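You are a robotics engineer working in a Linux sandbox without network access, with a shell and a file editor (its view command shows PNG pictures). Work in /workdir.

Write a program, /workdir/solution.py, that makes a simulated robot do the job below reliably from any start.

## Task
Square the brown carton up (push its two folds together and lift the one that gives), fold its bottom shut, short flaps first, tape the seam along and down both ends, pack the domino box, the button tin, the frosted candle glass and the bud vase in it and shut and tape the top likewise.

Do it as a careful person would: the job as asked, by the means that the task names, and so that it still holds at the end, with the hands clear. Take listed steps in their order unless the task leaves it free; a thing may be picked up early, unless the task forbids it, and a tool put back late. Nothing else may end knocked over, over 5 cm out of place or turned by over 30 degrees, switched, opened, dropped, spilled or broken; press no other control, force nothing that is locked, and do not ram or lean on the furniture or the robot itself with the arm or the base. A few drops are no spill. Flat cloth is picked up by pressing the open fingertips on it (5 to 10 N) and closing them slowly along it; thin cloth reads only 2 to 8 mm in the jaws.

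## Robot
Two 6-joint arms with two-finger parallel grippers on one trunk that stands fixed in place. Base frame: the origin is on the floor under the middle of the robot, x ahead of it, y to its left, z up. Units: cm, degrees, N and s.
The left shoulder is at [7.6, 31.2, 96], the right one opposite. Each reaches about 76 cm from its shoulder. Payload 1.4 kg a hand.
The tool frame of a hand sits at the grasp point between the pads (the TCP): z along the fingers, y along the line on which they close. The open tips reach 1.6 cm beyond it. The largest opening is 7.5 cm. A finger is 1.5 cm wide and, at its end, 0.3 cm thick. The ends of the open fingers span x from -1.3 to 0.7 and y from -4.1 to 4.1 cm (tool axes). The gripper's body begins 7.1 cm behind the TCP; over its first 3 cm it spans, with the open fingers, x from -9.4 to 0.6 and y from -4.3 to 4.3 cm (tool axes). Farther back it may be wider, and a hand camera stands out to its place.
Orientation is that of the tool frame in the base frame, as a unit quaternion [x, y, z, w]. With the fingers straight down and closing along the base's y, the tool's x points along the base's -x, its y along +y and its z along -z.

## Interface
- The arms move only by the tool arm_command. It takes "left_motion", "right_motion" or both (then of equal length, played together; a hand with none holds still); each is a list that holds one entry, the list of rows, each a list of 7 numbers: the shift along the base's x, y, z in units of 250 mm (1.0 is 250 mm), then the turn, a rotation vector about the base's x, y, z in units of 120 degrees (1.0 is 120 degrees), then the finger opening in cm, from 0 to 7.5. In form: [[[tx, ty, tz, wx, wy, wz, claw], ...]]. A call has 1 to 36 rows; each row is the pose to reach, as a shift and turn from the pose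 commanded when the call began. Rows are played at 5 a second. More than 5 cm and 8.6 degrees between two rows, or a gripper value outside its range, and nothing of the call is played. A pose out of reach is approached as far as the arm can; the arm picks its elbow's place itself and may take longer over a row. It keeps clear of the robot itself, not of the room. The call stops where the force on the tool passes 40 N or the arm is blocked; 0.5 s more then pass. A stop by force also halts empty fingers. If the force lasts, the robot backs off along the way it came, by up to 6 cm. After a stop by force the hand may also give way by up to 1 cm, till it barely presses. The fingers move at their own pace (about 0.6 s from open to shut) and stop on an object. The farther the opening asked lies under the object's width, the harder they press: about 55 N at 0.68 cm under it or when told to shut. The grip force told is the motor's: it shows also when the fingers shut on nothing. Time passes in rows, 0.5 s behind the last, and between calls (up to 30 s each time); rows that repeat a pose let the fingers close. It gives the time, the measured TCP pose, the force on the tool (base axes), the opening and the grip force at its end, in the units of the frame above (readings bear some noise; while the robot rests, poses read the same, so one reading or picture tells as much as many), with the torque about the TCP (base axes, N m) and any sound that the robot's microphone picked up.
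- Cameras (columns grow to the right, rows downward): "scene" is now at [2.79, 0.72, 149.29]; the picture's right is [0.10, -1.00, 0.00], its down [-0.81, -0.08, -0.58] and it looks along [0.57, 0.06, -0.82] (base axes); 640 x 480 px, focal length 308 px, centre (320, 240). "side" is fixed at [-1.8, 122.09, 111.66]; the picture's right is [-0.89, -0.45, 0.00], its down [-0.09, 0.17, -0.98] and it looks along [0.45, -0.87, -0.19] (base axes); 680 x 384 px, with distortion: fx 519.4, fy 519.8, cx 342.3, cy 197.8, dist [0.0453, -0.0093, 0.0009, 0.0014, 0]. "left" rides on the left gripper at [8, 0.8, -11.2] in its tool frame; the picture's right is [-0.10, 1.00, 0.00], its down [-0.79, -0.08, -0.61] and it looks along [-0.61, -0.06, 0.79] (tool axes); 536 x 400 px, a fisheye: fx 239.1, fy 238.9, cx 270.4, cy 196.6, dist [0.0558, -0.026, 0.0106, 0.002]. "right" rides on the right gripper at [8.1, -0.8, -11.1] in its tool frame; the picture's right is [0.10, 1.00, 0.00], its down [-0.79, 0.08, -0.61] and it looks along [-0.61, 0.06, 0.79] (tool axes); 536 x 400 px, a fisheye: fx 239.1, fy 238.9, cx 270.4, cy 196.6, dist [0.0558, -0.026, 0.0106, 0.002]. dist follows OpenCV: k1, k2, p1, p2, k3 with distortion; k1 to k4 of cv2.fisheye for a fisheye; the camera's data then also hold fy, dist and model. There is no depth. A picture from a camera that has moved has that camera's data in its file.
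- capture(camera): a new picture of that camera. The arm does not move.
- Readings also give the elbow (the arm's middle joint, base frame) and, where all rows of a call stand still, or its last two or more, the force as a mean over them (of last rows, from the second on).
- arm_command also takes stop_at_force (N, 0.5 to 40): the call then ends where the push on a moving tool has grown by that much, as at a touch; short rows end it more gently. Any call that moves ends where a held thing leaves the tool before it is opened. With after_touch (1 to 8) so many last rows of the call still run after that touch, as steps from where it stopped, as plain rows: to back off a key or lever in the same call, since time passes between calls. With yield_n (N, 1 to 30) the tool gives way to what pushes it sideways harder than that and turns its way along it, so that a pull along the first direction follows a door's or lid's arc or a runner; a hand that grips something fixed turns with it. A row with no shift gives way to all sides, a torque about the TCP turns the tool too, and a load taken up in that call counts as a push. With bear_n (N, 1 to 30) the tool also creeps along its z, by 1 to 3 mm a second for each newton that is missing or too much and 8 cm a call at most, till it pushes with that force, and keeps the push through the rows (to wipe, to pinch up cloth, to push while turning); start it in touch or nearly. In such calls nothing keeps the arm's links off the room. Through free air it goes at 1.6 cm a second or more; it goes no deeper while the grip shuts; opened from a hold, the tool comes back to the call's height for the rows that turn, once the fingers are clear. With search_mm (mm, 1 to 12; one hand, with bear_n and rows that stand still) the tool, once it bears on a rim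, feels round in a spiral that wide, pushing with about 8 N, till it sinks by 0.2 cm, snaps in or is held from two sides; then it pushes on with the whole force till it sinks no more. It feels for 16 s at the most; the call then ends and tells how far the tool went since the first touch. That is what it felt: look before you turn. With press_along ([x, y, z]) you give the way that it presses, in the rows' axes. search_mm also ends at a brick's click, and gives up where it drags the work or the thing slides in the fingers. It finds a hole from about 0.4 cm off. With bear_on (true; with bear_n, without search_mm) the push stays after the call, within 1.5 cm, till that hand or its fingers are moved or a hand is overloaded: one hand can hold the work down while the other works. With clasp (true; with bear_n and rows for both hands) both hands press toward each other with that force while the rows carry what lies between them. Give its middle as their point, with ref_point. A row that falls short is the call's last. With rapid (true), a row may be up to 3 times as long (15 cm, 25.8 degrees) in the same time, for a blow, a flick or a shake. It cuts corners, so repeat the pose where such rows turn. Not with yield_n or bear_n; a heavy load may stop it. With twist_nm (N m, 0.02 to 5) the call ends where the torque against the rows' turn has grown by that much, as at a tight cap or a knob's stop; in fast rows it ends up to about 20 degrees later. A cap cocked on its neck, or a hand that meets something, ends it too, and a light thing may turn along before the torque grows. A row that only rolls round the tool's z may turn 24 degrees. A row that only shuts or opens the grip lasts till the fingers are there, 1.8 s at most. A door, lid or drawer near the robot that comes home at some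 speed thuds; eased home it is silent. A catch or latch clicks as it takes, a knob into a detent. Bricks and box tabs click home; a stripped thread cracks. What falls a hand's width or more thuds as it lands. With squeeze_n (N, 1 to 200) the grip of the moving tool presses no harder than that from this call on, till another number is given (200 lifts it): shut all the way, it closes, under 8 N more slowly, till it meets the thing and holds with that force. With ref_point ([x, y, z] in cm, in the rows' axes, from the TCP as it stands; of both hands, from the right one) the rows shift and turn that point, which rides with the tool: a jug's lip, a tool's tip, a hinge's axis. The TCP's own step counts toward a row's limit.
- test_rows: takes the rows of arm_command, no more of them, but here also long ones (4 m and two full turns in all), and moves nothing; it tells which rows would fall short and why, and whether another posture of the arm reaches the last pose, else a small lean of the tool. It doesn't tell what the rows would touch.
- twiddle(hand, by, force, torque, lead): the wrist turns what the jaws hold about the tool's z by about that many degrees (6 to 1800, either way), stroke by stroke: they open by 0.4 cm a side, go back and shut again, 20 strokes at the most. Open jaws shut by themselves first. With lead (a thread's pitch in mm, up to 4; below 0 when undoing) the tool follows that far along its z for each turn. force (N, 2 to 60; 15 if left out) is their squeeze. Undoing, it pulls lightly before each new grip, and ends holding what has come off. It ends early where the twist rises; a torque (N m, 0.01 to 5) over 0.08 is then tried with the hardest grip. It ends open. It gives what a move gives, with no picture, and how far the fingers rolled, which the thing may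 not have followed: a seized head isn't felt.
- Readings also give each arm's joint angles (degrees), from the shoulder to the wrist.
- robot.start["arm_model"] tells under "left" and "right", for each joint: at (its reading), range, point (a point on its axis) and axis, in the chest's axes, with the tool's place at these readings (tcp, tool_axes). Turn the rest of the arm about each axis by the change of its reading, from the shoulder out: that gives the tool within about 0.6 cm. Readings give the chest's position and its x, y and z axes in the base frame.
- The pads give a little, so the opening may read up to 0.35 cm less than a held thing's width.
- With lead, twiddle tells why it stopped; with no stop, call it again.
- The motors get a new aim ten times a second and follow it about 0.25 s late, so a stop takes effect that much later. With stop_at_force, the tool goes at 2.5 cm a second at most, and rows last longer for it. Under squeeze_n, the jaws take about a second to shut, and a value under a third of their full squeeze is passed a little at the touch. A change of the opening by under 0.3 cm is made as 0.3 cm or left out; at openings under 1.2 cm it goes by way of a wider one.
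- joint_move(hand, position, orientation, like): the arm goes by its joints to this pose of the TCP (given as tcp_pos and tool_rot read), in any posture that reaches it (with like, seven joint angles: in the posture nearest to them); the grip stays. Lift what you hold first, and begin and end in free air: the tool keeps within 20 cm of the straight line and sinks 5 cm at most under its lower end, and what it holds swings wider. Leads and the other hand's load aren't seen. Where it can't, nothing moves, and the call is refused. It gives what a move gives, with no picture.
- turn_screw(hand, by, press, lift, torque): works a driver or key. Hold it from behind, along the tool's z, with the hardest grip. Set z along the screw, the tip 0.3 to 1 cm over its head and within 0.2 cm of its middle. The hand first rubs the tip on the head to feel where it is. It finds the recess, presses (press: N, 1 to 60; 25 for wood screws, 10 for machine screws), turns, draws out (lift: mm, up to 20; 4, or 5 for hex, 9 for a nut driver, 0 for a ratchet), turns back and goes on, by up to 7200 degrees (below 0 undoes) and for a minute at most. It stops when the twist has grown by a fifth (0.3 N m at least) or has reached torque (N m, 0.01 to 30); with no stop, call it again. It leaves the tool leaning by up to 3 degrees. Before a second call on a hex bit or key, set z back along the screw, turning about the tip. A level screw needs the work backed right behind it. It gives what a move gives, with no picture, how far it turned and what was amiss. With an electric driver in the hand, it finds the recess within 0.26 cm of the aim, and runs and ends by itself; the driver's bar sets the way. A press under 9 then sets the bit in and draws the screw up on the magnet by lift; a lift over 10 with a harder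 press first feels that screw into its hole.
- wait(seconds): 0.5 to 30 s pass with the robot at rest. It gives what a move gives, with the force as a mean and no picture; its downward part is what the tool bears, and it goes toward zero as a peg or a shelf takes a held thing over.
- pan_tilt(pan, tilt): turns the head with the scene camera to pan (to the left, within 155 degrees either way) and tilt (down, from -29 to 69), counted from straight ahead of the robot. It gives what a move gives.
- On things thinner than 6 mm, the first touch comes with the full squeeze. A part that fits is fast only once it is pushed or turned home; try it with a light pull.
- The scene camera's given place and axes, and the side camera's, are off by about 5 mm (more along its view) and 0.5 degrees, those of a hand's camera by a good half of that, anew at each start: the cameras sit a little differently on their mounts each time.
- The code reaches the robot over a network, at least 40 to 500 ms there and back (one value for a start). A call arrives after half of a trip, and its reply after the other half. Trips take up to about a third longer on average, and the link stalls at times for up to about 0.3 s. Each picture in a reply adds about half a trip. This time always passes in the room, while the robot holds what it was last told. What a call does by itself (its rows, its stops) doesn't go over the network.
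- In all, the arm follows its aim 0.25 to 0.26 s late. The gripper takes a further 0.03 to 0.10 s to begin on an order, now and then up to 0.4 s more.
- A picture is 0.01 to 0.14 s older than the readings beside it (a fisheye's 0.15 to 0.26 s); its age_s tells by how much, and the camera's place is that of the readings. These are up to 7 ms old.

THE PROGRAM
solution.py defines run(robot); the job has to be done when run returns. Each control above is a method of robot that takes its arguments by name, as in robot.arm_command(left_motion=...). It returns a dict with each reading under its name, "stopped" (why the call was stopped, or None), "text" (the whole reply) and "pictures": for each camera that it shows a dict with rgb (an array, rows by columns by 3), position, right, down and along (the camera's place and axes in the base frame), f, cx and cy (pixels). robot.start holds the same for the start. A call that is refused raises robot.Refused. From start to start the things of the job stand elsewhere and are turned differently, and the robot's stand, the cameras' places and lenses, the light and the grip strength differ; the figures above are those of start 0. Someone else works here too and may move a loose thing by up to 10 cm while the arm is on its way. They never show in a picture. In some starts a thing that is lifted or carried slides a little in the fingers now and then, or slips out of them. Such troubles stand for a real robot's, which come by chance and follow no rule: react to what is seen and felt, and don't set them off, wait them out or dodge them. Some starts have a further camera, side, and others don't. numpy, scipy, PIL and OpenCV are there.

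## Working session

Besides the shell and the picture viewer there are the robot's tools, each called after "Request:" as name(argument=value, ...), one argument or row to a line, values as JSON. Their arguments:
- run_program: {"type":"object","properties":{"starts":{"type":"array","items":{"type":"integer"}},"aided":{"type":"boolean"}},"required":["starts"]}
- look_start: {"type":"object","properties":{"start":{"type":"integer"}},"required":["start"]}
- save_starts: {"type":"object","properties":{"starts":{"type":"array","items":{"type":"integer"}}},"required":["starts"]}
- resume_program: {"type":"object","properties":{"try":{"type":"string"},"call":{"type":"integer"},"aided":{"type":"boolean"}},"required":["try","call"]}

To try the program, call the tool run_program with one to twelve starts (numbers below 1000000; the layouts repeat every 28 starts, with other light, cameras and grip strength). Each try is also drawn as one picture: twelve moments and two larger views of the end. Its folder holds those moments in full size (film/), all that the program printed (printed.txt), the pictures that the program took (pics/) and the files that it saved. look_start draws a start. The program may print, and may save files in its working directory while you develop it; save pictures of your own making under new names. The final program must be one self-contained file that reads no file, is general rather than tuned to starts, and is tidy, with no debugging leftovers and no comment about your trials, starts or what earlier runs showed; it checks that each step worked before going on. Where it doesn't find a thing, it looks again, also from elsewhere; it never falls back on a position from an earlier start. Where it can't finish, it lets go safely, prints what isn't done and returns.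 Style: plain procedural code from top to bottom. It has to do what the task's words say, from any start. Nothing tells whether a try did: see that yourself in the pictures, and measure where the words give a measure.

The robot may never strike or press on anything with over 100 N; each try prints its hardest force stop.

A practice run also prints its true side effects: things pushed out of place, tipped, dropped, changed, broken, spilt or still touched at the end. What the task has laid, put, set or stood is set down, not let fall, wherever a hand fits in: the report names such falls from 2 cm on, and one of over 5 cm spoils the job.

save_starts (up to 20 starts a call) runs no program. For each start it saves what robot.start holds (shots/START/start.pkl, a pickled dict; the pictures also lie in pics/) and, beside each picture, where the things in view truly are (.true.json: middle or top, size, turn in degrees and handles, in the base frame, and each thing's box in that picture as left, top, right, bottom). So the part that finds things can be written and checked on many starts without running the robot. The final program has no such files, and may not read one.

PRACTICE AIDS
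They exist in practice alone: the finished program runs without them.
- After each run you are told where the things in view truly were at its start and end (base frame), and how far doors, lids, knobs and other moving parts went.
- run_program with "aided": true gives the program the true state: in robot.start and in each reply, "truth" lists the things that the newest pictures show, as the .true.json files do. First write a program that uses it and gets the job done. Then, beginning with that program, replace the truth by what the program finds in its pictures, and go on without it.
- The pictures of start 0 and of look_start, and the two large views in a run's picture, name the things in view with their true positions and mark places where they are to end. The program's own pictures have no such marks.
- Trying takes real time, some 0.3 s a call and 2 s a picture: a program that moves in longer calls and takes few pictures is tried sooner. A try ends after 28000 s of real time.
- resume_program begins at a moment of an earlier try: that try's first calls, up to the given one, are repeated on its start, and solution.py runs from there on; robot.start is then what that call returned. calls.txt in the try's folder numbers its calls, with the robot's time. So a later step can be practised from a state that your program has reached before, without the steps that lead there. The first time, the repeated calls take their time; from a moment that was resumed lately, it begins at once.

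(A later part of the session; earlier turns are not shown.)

```bash
cd /workdir && cat build.py dev/main.py dev/ff.py ed.py ev.py; ls dev
```

```text
"""build.py main.py [run call]...: solution.py = src + hooks + dev overrides + main; build.py final: src alone."""
import sys, glob, pickle, base64, os, zlib
src = ''.join(open(f).read() for f in sorted(glob.glob('/workdir/src/*.py')))
if sys.argv[1] != 'final':
    res = []
    for run, n in zip(sys.argv[2::2], sys.argv[3::2]):
        d = '/workdir/runs/' + run
        d = d if os.path.isdir(d) else sorted(glob.glob(d + '*'))[0]
        f = open(d + '/rec.pkl', 'rb'); hit = None
        while True:
            try: e = pickle.load(f)
            except EOFError: break
            if e['n'] == int(n): hit = e
        assert hit, 'no such call'
        key = list(hit['r']['left_tcp_pos']) + list(hit['r']['right_tcp_pos']) + [hit['r']['time']]
        res.append((key, base64.b64encode(zlib.compress(pickle.dumps({k: hit[k] for k in ('n', 'aim', 'truth', 'state') if k in hit}))).decode()))
    src += open('/workdir/dev/hooks.py').read() + '\nRESUME = %r\n' % res + ''.join(open(f).read() for f in os.environ.get('EXTRA', '').split()) + open(sys.argv[1]).read()
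open('/workdir/solution.py', 'w').write(src)
compile(src, 'solution.py', 'exec')


run = guarded(run)


def job(robot):
    dev_begin(robot)
    goal = vec(*PLACES['folding'], TABLE + 12.6)
    try:
        fold_first(goal, 0)
    except Trouble as t:
        print('Trouble', t)
        _print('Trouble', t)


run = guarded(job)
import re
def sub(path, old, new, count=1):
    path='/workdir/src/'+path if not path.startswith('/') else path
    s=open(path).read()
    assert old in s, (path, old[:60])
    open(path,'w').write(s.replace(old,new,count))
def subfn(path, name, new):
    path='/workdir/src/'+path if not path.startswith('/') else path
    s=open(path).read()
    m=re.search(r'^def %s\(.*?(?=^def |^# -----|^[A-Z_]+ = |\Z)'%name, s, re.S|re.M)
    assert m, name
    last=m.end()==len(s)
    s=s[:m.start()]+(new.strip('\n')+'\n\n\n' if new else '')+s[m.end():]
    open(path,'w').write(s.rstrip('\n')+'\n')
import ns,re; from ns import *
def caps(run,cam='scene'):
    d=rdir(run)
    nums=[int(m.group(1)) for m in re.finditer(r'#(\d+) capture '+cam,open(d+'/log.txt').read())]
    fs=[f for f in pics(run,cam) if '/000_' not in f][-len(nums):] if nums else []
    R={}
    for e in rec(run): R.setdefault(e['n'],e)
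    return [(n,f,R[n]) for n,f in zip(nums,fs)]
def draw(raw,p,best,size=300):
    P=carton_panels(best)[0]; q=project(p,P.reshape(-1,3)); c=(q.min(0)+q.max(0))/2; h=max(np.ptp(q,axis=0))/2+14; k=size/2/h
    a=cv2.warpAffine(gam(bgr(raw['rgb']),0.75),np.column_stack([np.eye(2),h-c])*k,(size,size),flags=cv2.INTER_CUBIC)
    m=P.mean(1); v=dict(p,tints=a,f=p['f']*k,cx=(p['cx']-c[0]+h)*k,cy=(p['cy']-c[1]+h)*k)
    lab=paint(v,P[np.argsort(m[:,2]-np.linalg.norm(m-p['position'],axis=1))])
    a[:-1,:-1][(lab[1:,:-1]!=lab[:-1,:-1])|(lab[:-1,1:]!=lab[:-1,:-1])]=(255,0,0)
    return a
def restore(e):
    for k,v in e['state'].items():
        if k in('PACKED','OFFSET','GUESSES'): getattr(ns,k)[:]=v
        elif hasattr(ns,k): getattr(ns,k).clear(); getattr(ns,k).update(v)
    for c in [CARTON]+GUESSES:
        if c: c['stance']=next(s for s in (LYING,STANDING,ON_END) if np.allclose(s,c['stance']))
cam.py
coll.py
e1.py
e10.py
e11.py
e12.py
e13.py
e14.py
e15.py
e16.py
e2.py
e3.py
e4.py
e5.py
e6.py
e7.py
e8.py
e9.py
ends.py
ff.py
gun0.py
hooks.py
hooks_old.py
kin.py
main.py
map1.py
map2.py
map3.py
mot.py
q1.py
q2.py
sq.py
st1.py
st2.py
st3.py
st4.py
x1.py
```

```bash
cd /workdir && cat dev/hooks.py; cat t19.py; cp -r src src_121; grep -v '^#' runs/121_start6/log.txt | sed -n '/MARK 15/,$p' | cut -c1-170 | head -120
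```

```text
# ================================================================ development hooks (not in the final program)
import json, pickle, traceback
np.set_printoptions(suppress=True, linewidth=250, precision=1)
DEV = {'n': 0, 'truth': {}, 'fresh': {}}
_log = open('log.txt', 'w')
_print = print


def print(*a):
    _log.write(' '.join(('%.1f' % x) if isinstance(x, (float, np.floating)) else str(x) for x in a) + '\n')
    _log.flush()


def _note(r):
    if r.get('truth') is not None:
        DEV['fresh'] = {t['name']: t for t in r['truth']}
        DEV['truth'].update(DEV['fresh'])


_STATE = ('AIM', 'SENT', 'HEADING', 'LAG', 'WORLD', 'LOAD', 'EDGES', 'CARTON', 'PLACES', 'PACKED', 'GREEN', 'OFFSET', 'SIZE', 'TRIED', 'TAKEN', 'GUESSES', 'STEP')
STEP = {'done': 0, 'at': 0}
_call = call


def _keep():
    with open('rec.pkl', 'ab') as f:
        pickle.dump({'n': DEV['n'], 'aim': AIM, 'r': {k: v for k, v in LINK['reply'].items() if k != 'pictures'}, 'truth': DEV['truth'], 'fresh': list(DEV['fresh']),
                     'state': {k: globals()[k] for k in _STATE if k in globals()}}, f)


def call(name, **kw):
    r = _call(name, **kw)
    DEV['n'] += 1
    _note(r)
    if name == 'arm_command':
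        s = '#%d t=%.0f' % (DEV['n'], r['time'])
        for h in SIDE:
            if h + '_motion' in kw:
                p, R = pose(h)
                s += ' | %s %s e%s r%s F%s g%.2f' % (h[0].upper(), p, p - AIM[h][0], rotvec(R @ AIM[h][1].T).round(0), felt(h).round(0), opening(h))
        extra = [l[:150] for l in r['text'].split('\n') if not l.startswith(('left_', 'right_', 'time', 'chest', 'head', 'left joints', 'right joints', 'stop'))]
        print(s, (r['stopped'] or '')[:90], extra or '')
    else:
        print('#%d %s %s' % (DEV['n'], name, kw.get('camera', '')))
        _keep()
    return r


_move = move


def move(*a, **kw):
    try:
        return _move(*a, **kw)
    finally:
        _keep()


def mark(tag):
    print('MARK', tag, DEV['n'], 't=%.0f' % LINK['reply']['time'])
    _keep()


def angles(tag=''):
    T = DEV['fresh']
    if not T:
        return
    f = lambda n: '%.0f' % T['brown carton ' + n]['now'] if 'brown carton ' + n in T else '-'
    w = [('%.1f' % (T[n]['now'] if 'back' not in n else 180 - T[n]['now'])) for n in T if 'wall' in n][:1]
    b = true_box() if 'brown carton' in T and 'brown carton back wall' in T else None
    if not w:
        return
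    print('   ', tag, 'wall', *w, 'bot', *[f(s + ' bottom flap') for s in ('front', 'back', 'left', 'right')], *(['top'] + [f(s + ' top flap') for s in ('front', 'back', 'left', 'right')] if CARTON.get('shut') else []),
          *([b[0], b[1]] if b else []))


def true_box(near=0):
    T = DEV['truth']
    if 'brown carton back wall' not in T or 'brown carton' not in T:
        return None
    a, b = vec(*T['brown carton']['centre']), vec(*T['brown carton back wall']['centre'])
    return (a + b) / 2, near + wrap(bearing(b - a) - near, 180)


def tell(*names):
    for n, t in sorted(DEV['truth'].items()):
        if any(k in n + '$' for k in names):
            print('   ', n, *[('%s=%s' % (k[0], t[k])) for k in ('centre', 'yaw', 'tilt', 'now') if k in t])


def snap(camera):
    return call('capture', camera=camera)['pictures'][camera]


def dev_begin(robot):
    begin(robot)
    _note(robot.start)
    if RESUME:
        import base64, zlib
        key = vec(*robot.start['left_tcp_pos'], *robot.start['right_tcp_pos'], robot.start['time'])
        e = pickle.loads(zlib.decompress(base64.b64decode(min(RESUME, key=lambda r: np.linalg.norm(key - r[0]))[1])))
        DEV['n'] = e['n']
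        DEV['truth'] = {**e['truth'], **DEV['truth']}
        if 'state' in e:
            for k, v in e['state'].items():
                if k in ('PACKED', 'OFFSET', 'GUESSES'):
                    globals()[k][:] = v
                elif k in globals():
                    globals()[k].update(v)
        STEP['at'] = 0
        for c in [CARTON] + GUESSES:
            if c:
                c['stance'] = next(s for s in (LYING, STANDING, ON_END) if np.allclose(s, c['stance']))
        for h in SIDE:
            LOAD[h] = LOAD[h] if LOAD[h][0] else EMPTY


def wall(n):
    return vec(*DEV['truth']['brown carton' + n]['centre'])


def body():
    T = DEV['truth']
    if not all('brown carton' + n in T for n in ('', ' back wall', ' left wall', ' right wall')):
        return
    m = (wall('') + wall(' back wall')) / 2
    y = unit(wall(' back wall') - wall(''))
    fresh = [n for n in ('left', 'right') if 'brown carton %s wall' % n in DEV['fresh']]
    x = unit(m - wall(' left wall')) if 'right' not in fresh else unit(wall(' right wall') - m)
    print('    body', m, 'long', x.round(2).tolist(), 'across', y.round(2).tolist())


def roll_log(step, at, trim, words):
    print('ROLL', np.round(step, 1), '->', at, 'trim', trim, [words] if words else '')


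_look = look


def look():
    shown = _look()
    T, out = DEV['fresh'], []
    for n in list(THINGS) + ['tall shaker', 'short shaker', 'tape gun']:
        t = T.get(n) or T.get('red ' + n)
        if n not in PACKED:
            e = '?' if not t or n not in WORLD else '%s%s' % ((WORLD[n][0][:2] - vec(*t['centre'][:2])).round(1).tolist(), '' if is_round(n) else ' %.0f' % wrap(WORLD[n][1] - t['yaw'], 360 if 'gun' in n else 180))
            out.append('%s%s %s' % (n.split()[0 if 'shaker' in n else -1], '' if n in shown else ' UNSEEN', e))
    print('    look', '; '.join(out))
    return shown


_see_carton = see_carton
_fit_carton = fit_carton


def fit_carton(*a, **k):
    r = _fit_carton(*a, **k)
    DEV.setdefault('fits', []).append(r)
    return r


def see_carton():
    DEV['fits'] = []
    try:
        return _see_carton()
    finally:
        b = carton_error()
        print('    see', *['%.0f/%.2f' % f[:2] for f in DEV['fits'][:3]], '(%d)' % len(DEV['fits']), vec(*CARTON['mid']), 'turn', CARTON['turn'], 'shear', CARTON['shear'], 'flaps', np.round(CARTON['flaps']).tolist(),
              *(['ERR', *b] if b else []))
        if b:
            angles()


def carton_error():
    P = np.array([t['centre'] for n, t in DEV['fresh'].items() if 'carton' in n and 'inside' not in n])
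    if len(P) < 3:
        return None
    M = carton_panels(carton_numbers())[0].mean(1)
    Q = M[np.linalg.norm(P[:, None] - M, axis=2).argmin(1)]
    p, q = (P - P.mean(0))[:, :2], (Q - Q.mean(0))[:, :2]
    return (Q - P).mean(0), np.degrees(np.arctan2((p[:, 0] * q[:, 1] - p[:, 1] * q[:, 0]).sum(), (p * q).sum())), 'max', np.linalg.norm(Q - P, axis=1).max()


_insist = insist


def insist(tries, step, *a):
    STEP['at'] += 1
    if STEP['at'] <= STEP['done']:
        return True
    if STEP['at'] > DEV.get('last', 99):
        raise SystemError('stop')
    def logged(*a):
        mark('%d %s %s' % (STEP['at'], step.__name__, a[0] if a and isinstance(a[0], str) else ''))
        try:
            return step(*a)
        except Trouble as t:
            _print('%s t=%.0f: %s' % (step.__name__, LINK['reply']['time'], str(t)[:70]))
            print('IN', ' '.join('%s:%d' % (f.name, f.lineno) for f in traceback.extract_tb(t.__traceback__)[1:-2]))
            raise
    ok = _insist(tries, logged, *a)
    if ok:
        STEP['done'] = STEP['at']
    else:
        _print('GAVE UP', step.__name__)
    return ok


def guarded(job):
    def run(robot):
        try:
            job(robot)
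        except Exception:
            print(traceback.format_exc())
            _print(traceback.format_exc().split('\n')[-2][-150:])
        finally:
            print('END', DEV['n'], 't=%.0f' % LINK['reply']['time'])
    return run
"""per packed thing: hand, carton shift (across, along toward pointing, turn), thing's final place in carton"""
import sys,re,glob,numpy as np
f=lambda s:[float(x) for x in re.findall(r'-?\d+\.?\d*',s)]
for d in sorted(sum((glob.glob('runs/'+a+'*') for a in sys.argv[1:]),[])):
    out=[]; cur=None
    for l in open(d+'/log.txt'):
        if l.startswith('pack hold') and "'" in l: cur=dict(hand='L' if "'left'" in l else 'R',box=[],c=[])
        if cur is None: continue
        m=re.search(r'wall .* (\[[^\]]*\]) (-?[\d.]+)$',l)
        if m: cur['box'].append(f(m.group(1))[:2]+[float(m.group(2))])
        m=re.match(r'\s+(domino box|button tin|bud vase|frosted candle glass) c=(\[.*?\])',l)
        if m: cur['c'].append(f(m.group(2))); cur['name']=m.group(1)
        if l.startswith('Trouble'): cur['bad']=1
        if l.startswith('MARK'):
            if len(cur['box'])>=3:
                a,b,c=cur['box'][0],cur['box'][-1],cur['c'][-1]; t=np.radians(b[2]); dx,dy=c[0]-b[0],c[1]-b[1]
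                out.append('%s%s%s %+.1f %+.1f %+3.0f @%+.1f %+.1f'%(cur['name'][:3],cur['hand'],'!' if 'bad' in cur else ' ',b[0]-a[0],b[1]-a[1],b[2]-a[2],dx*np.cos(t)+dy*np.sin(t),-dx*np.sin(t)+dy*np.cos(t)))
            cur=None
    if out: print(d[5:].ljust(12),' | '.join(out[:5]))
MARK 15 pack domino box 327 t=574
    see 6807/0.99 (1) [43.9 -4.5 79.1] turn -1.1 shear -2.0 flaps [2.0, -2.0, 2.0, 3.0] ERR [-0.1 -0.  -0.1] 0.6 max 0.4
     wall 89.2 bot - - - - top 1 - 1 1
    look box [-0.1, 0.3] 2; tin [-0.4, 0.2] 6; vase [0.2, 0.2]; glass [0.1, 0.2]; tall [0.1, 0.5] -3; short [-0.1, 0.4] 1; gun [-0.0, 0.4] 2
pack hold [(np.float64(1.7446962478342907), 'left', (180, 24, 3.9, 0, 0))]
hand sees domino box 6.1 [ 0.4 -0.7  0. ] 3.0 [ 0.2 -0.6  0.3]
width domino box 49.2
    domino box c=[52.1, 47.0, 75.7] y=176.0 t=0
IN pack:1705 rise:761
Trouble: stopped in row 4 (left hand): the held thing left the tool; the commanded pose is now the measured one
MARK 15 pack domino box 344 t=600
    see 6809/0.99 (1) [43.9 -4.5 79.1] turn -1.1 shear -2.0 flaps [2.0, -2.0, 2.0, 3.0] ERR [-0.1 -0.  -0.1] 0.6 max 0.4
     wall 89.2 bot - - - - top 1 - 1 1
    look box [-0.1, 0.3] 0; tin [-0.4, 0.1] 6; vase [0.2, 0.2]; glass [0.1, 0.2]; tall [0.1, 0.4] -4; short [0.0, 0.4] -0; gun [0.1, 0.4] 2
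pack hold [(np.float64(1.7446962478342907), 'left', (180, 24, 3.9, 0, 0))]
hand sees domino box 6.7 [-0.5 -0.9  0. ] 2.2 [-0.5 -0.9 -0. ]
width domino box 49.9
    domino box c=[53.1, 47.1, 75.7] y=169.0 t=0
     wall 89.2 bot 90 90 90 90 top 1 1 1 1 [43.9 -4.4 79.2] -1.5
    domino box c=[45.4, -5.7, 94.7] y=90.0 t=13
     wall 89.2 bot 90 90 90 90 top 1 1 0 1 [44.  -4.4 79.2] -1.1
    domino box c=[47.7, -5.3, 80.7] y=90.0 t=13
     wall 89.2 bot 90 90 90 90 top 1 1 -0 - [44.2 -4.5 79.2] -1.5
    domino box c=[48.1, -5.7, 77.0] y=90.0 t=14
     wall 89.2 bot 90 90 90 - top 1 1 -0 1 [44.5 -4.7 79.2] -0.4
    domino box c=[48.1, -5.6, 76.4] y=88.0 t=0
MARK 15 pack domino box 359 t=631
    see 6175/0.96 (1) [44.5 -4.7 79.1] turn 0.8 shear -2.0 flaps [2.0, -3.0, 2.0, 1.0] ERR [ 0.  -0.  -0.1] 1.6 max 0.5
     wall 89.2 bot - - - - top 1 - -0 1
MARK 16 pack button tin 360 t=631
    see 6175/0.97 (1) [44.5 -4.7 79.1] turn 0.4 shear -2.0 flaps [2.0, -3.0, 2.0, 1.0] ERR [-0.  -0.  -0.1] 1.2 max 0.4
     wall 89.2 bot - - - - top 1 - -0 1
    look tin [-0.6, 0.1] 6; vase [0.2, 0.2]; glass [0.1, 0.2]; tall [0.1, 0.4] -3; short [-0.1, 0.3] -0; gun [0.1, 0.3] 1
pack hold [(np.float64(1.1591872027711079), 'left', (0, 20, 3.2, 0, 0))]
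hand sees button tin 6.5 [ 1.4 -0.4  0. ] -3.0 [ 0.9 -0.4  0.7]
width button tin 51.6
    button tin c=[57.4, 34.7, 75.7] y=9.0 t=0
     wall 89.2 bot 90 90 90 - top 1 1 -0 1 [44.5 -4.7 79.2] -0.4
    button tin c=[43.3, -6.2, 94.6] y=-93.0 t=19
     wall 89.2 bot 90 90 90 90 top -0 1 -0 - [44.3 -4.6 79.2] -0.7
    button tin c=[40.8, -4.9, 80.0] y=-92.0 t=9
     wall 89.2 bot 90 90 90 90 top -0 1 -0 - [44.3 -4.6 79.2] -0.7
    button tin c=[40.7, -5.2, 76.8] y=-92.0 t=9
     wall 89.2 bot 90 90 90 90 top -0 1 -1 1 [43.8 -4.6 79.2] -0.7
    button tin c=[40.3, -5.2, 76.3] y=-90.0 t=3
MARK 16 pack button tin 375 t=660
    see 6181/0.99 (1) [43.9 -4.8 79.1] turn 0.4 shear -2.0 flaps [2.0, -4.0, 2.0, 1.0] ERR [ 0.1 -0.1 -0.1] 1.4 max 0.5
     wall 89.2 bot - - - - top -0 - -1 1
MARK 17 pack bud vase 376 t=660
    see 6192/0.99 (1) [43.9 -4.8 79.1] turn 0.4 shear -2.0 flaps [2.0, -5.0, 2.0, 1.0] ERR [ 0.  -0.1 -0.1] 1.4 max 0.5
     wall 89.2 bot - - - - top -0 - -1 1
    look vase [0.2, 0.2]; glass [0.1, 0.2]; tall [0.0, 0.4] -1; short [-0.1, 0.3] -2; gun [-0.0, 0.3] 1
pack hold [(np.float64(1.4946000454871706), 'right', (20, 48, 0.0, 0, 0))]
hand sees bud vase 9.0 [2.2 0.2 0. ] 0.0 [ 0.6 -0.4  0.8]
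width bud vase 26.9
    bud vase c=[70.3, -10.9, 77.7] y=-113.0 t=2
     wall 89.2 bot 90 90 90 90 top -0 1 -1 1 [43.8 -4.6 79.2] -0.7
    bud vase c=[45.5, 0.3, 98.2] y=-41.0 t=14
     wall 89.2 bot 90 90 90 90 top -0 1 -1 1 [43.8 -4.6 79.2] -0.7
    bud vase c=[47.3, 3.0, 83.7] y=-41.0 t=13
     wall 89.2 bot 90 90 90 90 top -0 1 -1 -8 [43.8 -4.6 79.2] -0.7
    bud vase c=[48.1, 3.6, 80.6] y=-42.0 t=14
     wall 89.2 bot 90 90 90 90 top -0 1 -1 -1 [43.8 -4.5 79.2] -0.7
    bud vase c=[47.5, 2.5, 78.4] y=-36.0 t=0
MARK 17 pack bud vase 391 t=690
    see 6226/0.99 (1) [43.9 -4.7 79.1] turn 0.2 shear -2.0 flaps [2.0, -5.0, -2.0, 1.0] ERR [ 0.  -0.1 -0.1] 1.3 max 0.5
     wall 89.2 bot - - - - top -0 - -1 -1
MARK 18 pack frosted candle glass 392 t=690
    see 6216/0.99 (1) [43.9 -4.6 79.1] turn -0.4 shear -2.0 flaps [3.0, -6.0, -2.0, 1.0] ERR [ 0.  -0.  -0.1] 0.7 max 0.5
     wall 89.2 bot - - - - top -0 - -1 -1
    look glass [0.1, 0.2]; tall [0.0, 0.4] 1; short [-0.1, 0.3] -2; gun [0.1, 0.4] 1
pack hold [(2.4, 'right', (0, 45, 0.0, 0, 0))]
hand sees frosted candle glass 5.2 [2.4 0.  0. ] 0.0 [ 0.5 -0.1  1. ]
width frosted candle glass 52.1
    frosted candle glass c=[66.8, -22.5, 77.2] y=-98.0 t=0
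     wall 89.2 bot 90 90 90 90 top -0 1 -1 -1 [43.8 -4.5 79.2] -0.7
    frosted candle glass c=[42.3, 0.4, 95.3] y=-8.0 t=16
     wall 89.2 bot 90 90 90 90 top -0 1 -1 -1 [43.8 -4.5 79.2] -0.7
    frosted candle glass c=[41.1, 2.4, 81.5] y=-8.0 t=14
     wall 89.2 bot 90 90 90 90 top -0 1 -1 -2 [43.8 -4.5 79.2] -0.7
    frosted candle glass c=[41.2, 2.5, 78.3] y=-9.0 t=12
     wall 89.2 bot 90 90 90 90 top -0 1 -1 -2 [43.8 -4.5 79.2] -0.7
    frosted candle glass c=[40.2, 2.6, 77.9] y=-15.0 t=0
MARK 18 pack frosted candle glass 407 t=720
    see 6193/0.99 (1) [43.9 -4.7 79.1] turn -0.2 shear -2.0 flaps [3.0, -6.0, -2.0, 1.0] ERR [ 0.1 -0.1 -0.1] 0.9 max 0.5
     wall 89.2 bot - - - - top -0 - -1 -2
MARK 19 shut_short_flaps  408 t=720
    see 6186/0.99 (1) [44.1 -4.7 79.1] turn 0.0 shear -2.0 flaps [3.0, -6.0, -2.0, 1.0] ERR [ 0.2 -0.1 -0.1] 1.1 max 0.7
     wall 89.2 bot - - - - top -0 - -1 -2
     wall 89.2 bot 90 90 90 90 top -0 1 11 10 [43.8 -4.5 79.2] -0.7
    push -9.0 3.1 5.3 0.0
     wall 89.2 bot 90 90 90 90 top -0 1 11 16 [43.8 -4.5 79.2] -0.7
    push -1.2 3.7 5.1 0.2
     wall 89.2 bot 90 90 90 90 top -0 1 11 22 [43.8 -4.5 79.2] -0.4
    push 8.8 3.9 5.1 0.3
     wall 89.2 bot 90 90 90 90 top -0 1 11 28 [43.8 -4.5 79.2] -0.4
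    push 19.1 4.2 5.5 0.3
     wall 89.2 bot 90 90 90 90 top -0 1 11 38 [43.8 -4.5 79.2] -0.4
    push 30.6 4.2 5.8 0.1
     wall 89.2 bot 90 90 90 90 top -0 1 11 51 [43.8 -4.5 79.2] -0.4
    push 45.4 3.9 5.6 0.0
     wall 89.2 bot 90 90 90 90 top -0 1 11 61 [43.8 -4.5 79.2] -0.4
    push 59.1 3.6 5.3 0.1
     wall 89.2 bot 90 90 90 90 top -0 1 11 71 [43.8 -4.5 79.2] -0.4
    push 71.1 3.6 5.2 0.2
     wall 89.2 bot 90 90 90 90 top -0 1 11 108 [43.8 -4.5 79.2] -0.4
     wall 89.2 bot - 90 90 90 top -0 1 1 55 [43.8 -4.5 79.2] -0.4
MARK 19 shut_short_flaps  423 t=744
    see 6038/0.99 5951/0.99 (2) [44.  -4.6 79.1] turn 0.2 shear -2.0 flaps [3.0, -3.0, 54.0, 3.0] ERR [ 0.2 -0.1 -0.1] 1.2 max 0.6
     wall 89.2 bot - - - - top -0 - 1 -
     wall 89.2 bot 90 90 90 - top -0 1 8 55 [43.8 -4.7 79.2] -0.7
    push -1.7 2.2 5.4 0.0
     wall 89.2 bot 90 90 90 - top -0 1 12 55 [43.8 -4.7 79.2] -0.7
    push 5.4 2.8 5.6 0.0
     wall 89.2 bot 90 90 90 - top -0 1 18 55 [43.8 -4.7 79.2] -0.7
    push 13.8 3.3 5.5 0.0
     wall 89.2 bot 90 90 90 - top -0 1 24 55 [43.8 -4.7 79.2] -0.7
    push 23.0 3.6 5.4 0.0
     wall 89.2 bot 90 90 90 - top -0 1 31 55 [43.8 -4.7 79.2] -0.7
    push 32.9 3.9 5.3 0.0
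```

```bash
cd /workdir && cat ns.py | head -80; python t19.py 121 120
```

```text
"""offline namespace with the current src"""
import glob,json,pickle
exec(''.join(open(f).read() for f in sorted(glob.glob('/workdir/src/*.py'))))
from tl import rdir,load,pics,bgr,gam,pin,rec,truth,flat_of,mont
np.set_printoptions(suppress=True,linewidth=200,precision=2)
def rpose(r,h): return vec(*r[h+'_tcp_pos']),Rotation.from_quat(r[h+'_tool_rot']).as_matrix()
def gun_balls(p,R):
    pts=[(4.2+2.3*cos(a),0.9+2.3*sin(a),0,2.9) for a in range(0,360,45)]+[(u,-1.72,-0.7,1.8) for u in (-13.5,-11,-8,-5,-2)]
    pts+=[(14.1,-5.1,w,1.3) for w in (-1.7,0,1.7)]+[(12.9,-2.6,w,0.8) for w in (-1.7,1.7)]+[(10,-3,w,1.5) for w in (-1.7,1.5)]
    b=np.array(pts); b[:,:3]=p+(b[:,:3]-HANDLE)@(R@WORKING[1].T).T
    return b
def balls(h,P): return np.vstack([hand_balls(h,*P[:2],P[2]),arm_balls(h,*P[:2])])
def bgap(a,b): return float((np.linalg.norm(a[:,None,:3]-b[None,:,:3],axis=2)-a[:,None,3]-b[None,:,3]).min())
120_start11  domL  +0.3 -2.0 +10 @+3.5 +0.5 | butL! +0.5 -1.0  -3 @-2.2 -0.6 | butL! +0.0 +0.0  +0 @-2.7 -0.2 | butL! +0.0 +0.0  +0 @-2.3 -0.2 | butL! +0.0 +0.0  +0 @-2.5 -0.4
120_start12  domL  +0.0 -1.0  +3 @+3.5 -0.3 | butL  -0.2 -0.2  +0 @-3.1 +0.1 | budR  +0.0 +0.0  +0 @+4.5 +8.3 | froR  -0.1 +0.0  +0 @-3.3 +7.2
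120_start17  domL  +0.0 -0.9  +5 @+3.7 +0.3 | butL  +0.1 -0.1  +0 @-3.3 -0.1 | budR  +0.0 +0.0  +0 @+5.2 +8.4 | froR  -0.1 +0.0  +0 @-3.6 +7.0
120_start18  domL  +1.0 +0.0  +1 @+3.1 +0.5 | butL  +0.4 +0.0  +1 @-4.2 +1.0 | budR  +0.0 +0.0  +0 @+4.8 +8.6 | froR  +0.0 +0.0  +0 @-2.7 +7.4
120_start23  domL  +0.6 -1.0  -3 @+2.9 -0.3 | butL  +0.3 -0.5  +0 @-3.3 -0.4 | budR  +0.1 +0.3  +0 @+5.0 +8.7 | froR  +0.0 +0.0  +0 @-3.1 +8.2
120_start27  domL  +0.2 +0.0  +0 @+3.3 +0.3 | butL  +0.3 -0.1  +0 @-3.2 +0.2 | budR  +0.0 +0.1  +0 @+5.0 +8.5 | froR  +0.0 +0.0  +0 @-3.1 +6.8
120_start3   domL  +1.2 -0.8  -2 @+2.5 +1.4 | butL! +0.0 +0.0  +0 @-2.0 +0.0 | butL! +0.0 +0.0  +0 @-2.1 +0.3
120_start5   domL  +0.0 -0.4  +1 @+3.2 -0.2 | butL  -0.2 -0.2  -0 @-3.6 -0.2 | budR  +0.1 +0.7  -0 @+4.2 +8.6 | froR  -0.5 +0.0  +1 @-2.8 +8.1
121_start11  domL  +2.0 -1.3  -1 @+2.3 +1.1 | butL  -1.0 -0.7  -6 @-3.3 +0.1 | budR! +3.1 +2.9  +1 @+3.0 +8.8 | budR  +0.0 +0.1  +0 @+5.4 +8.5 | froR  +0.0 +0.0  +0 @-3.5 +8.3
121_start20  domL  +0.3 -0.4  +2 @+3.0 -2.0 | butL  -1.9 -0.3  -2 @-2.8 -1.5
121_start25  domL  +0.4 -0.1  +0 @+3.5 -1.2 | butL  -1.1 -0.1  -1 @-3.4 -0.0 | budR  +0.0 +0.0  +0 @+5.3 +8.6 | froR  +0.0 +0.0  +0 @-3.6 +7.9
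121_start28  domL  +0.5 -0.2  +0 @+3.6 -0.7 | butL  -0.6 -0.1  -1 @-3.5 -0.6 | budR  +0.0 +0.0  +0 @+4.3 +8.0 | froR  +0.0 +0.0  +0 @-3.4 +6.2
121_start3   domL  +1.2 -0.3  +3 @+3.5 +0.8 | butL  -0.2 +0.0  +0 @-3.5 +0.5 | budR  +0.0 +0.0  +0 @+4.9 +8.5 | froR  +0.0 +0.0  +0 @-2.7 +7.3
121_start32  domL  +0.9 -0.2  +1 @+3.3 +0.3 | butL  -0.5 +0.0  +0 @-3.7 +1.1 | budR  +0.0 +0.0  +0 @+4.9 +8.5 | froR  +0.0 +0.0  +0 @-2.6 +7.4
121_start35  domL  +0.8 -0.2  +1 @+3.4 -0.0 | butL  -0.2 +0.0  +0 @-3.1 +0.3 | budR  +0.0 +0.0  +0 @+5.4 +8.6 | froR  +0.0 +0.0  +0 @-2.1 +7.6
121_start36  domL  +0.8 -0.1  +1 @+3.1 +1.0 | butL  -0.2 +0.0  +0 @-3.7 +0.5 | budR  +0.0 +0.0  +0 @+3.5 +8.2 | froR  +0.0 -0.4  +1 @-2.9 +7.3
121_start49  domL  +1.4 -0.3  +2 @+3.4 +2.0 | butL  +0.4 +0.3  -4 @-3.1 +1.1 | budR! +3.1 +3.1  +1 @+2.6 +8.7 | budR! +4.3 +4.7  +2 @+1.8 +8.8 | budR! +3.9 +4.2  +4 @+2.5 +8.5
121_start50  domL  +1.2 -1.2  -1 @+3.0 -0.3 | butL  -0.6 -0.9  -6 @-3.5 +0.1 | budR  +0.1 +0.2  +0 @+4.5 +8.4 | froR  +0.0 +0.0  -0 @-3.1 +8.1
121_start54  domL  +1.2 -0.1  +2 @+2.9 +0.5 | butL  -0.2 +0.1  -0 @-3.9 +0.8 | budR  +0.0 +0.0  +0 @+4.8 +8.5 | froR  +0.0 -0.6  +1 @-2.7 +7.4
121_start6   domL  +0.6 -0.3  +1 @+3.6 -0.9 | butL  -0.7 +0.1  -0 @-3.5 -0.6 | budR  +0.0 +0.1  +0 @+3.6 +7.0 | froR  +0.0 +0.0  +0 @-3.7 +7.1
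```

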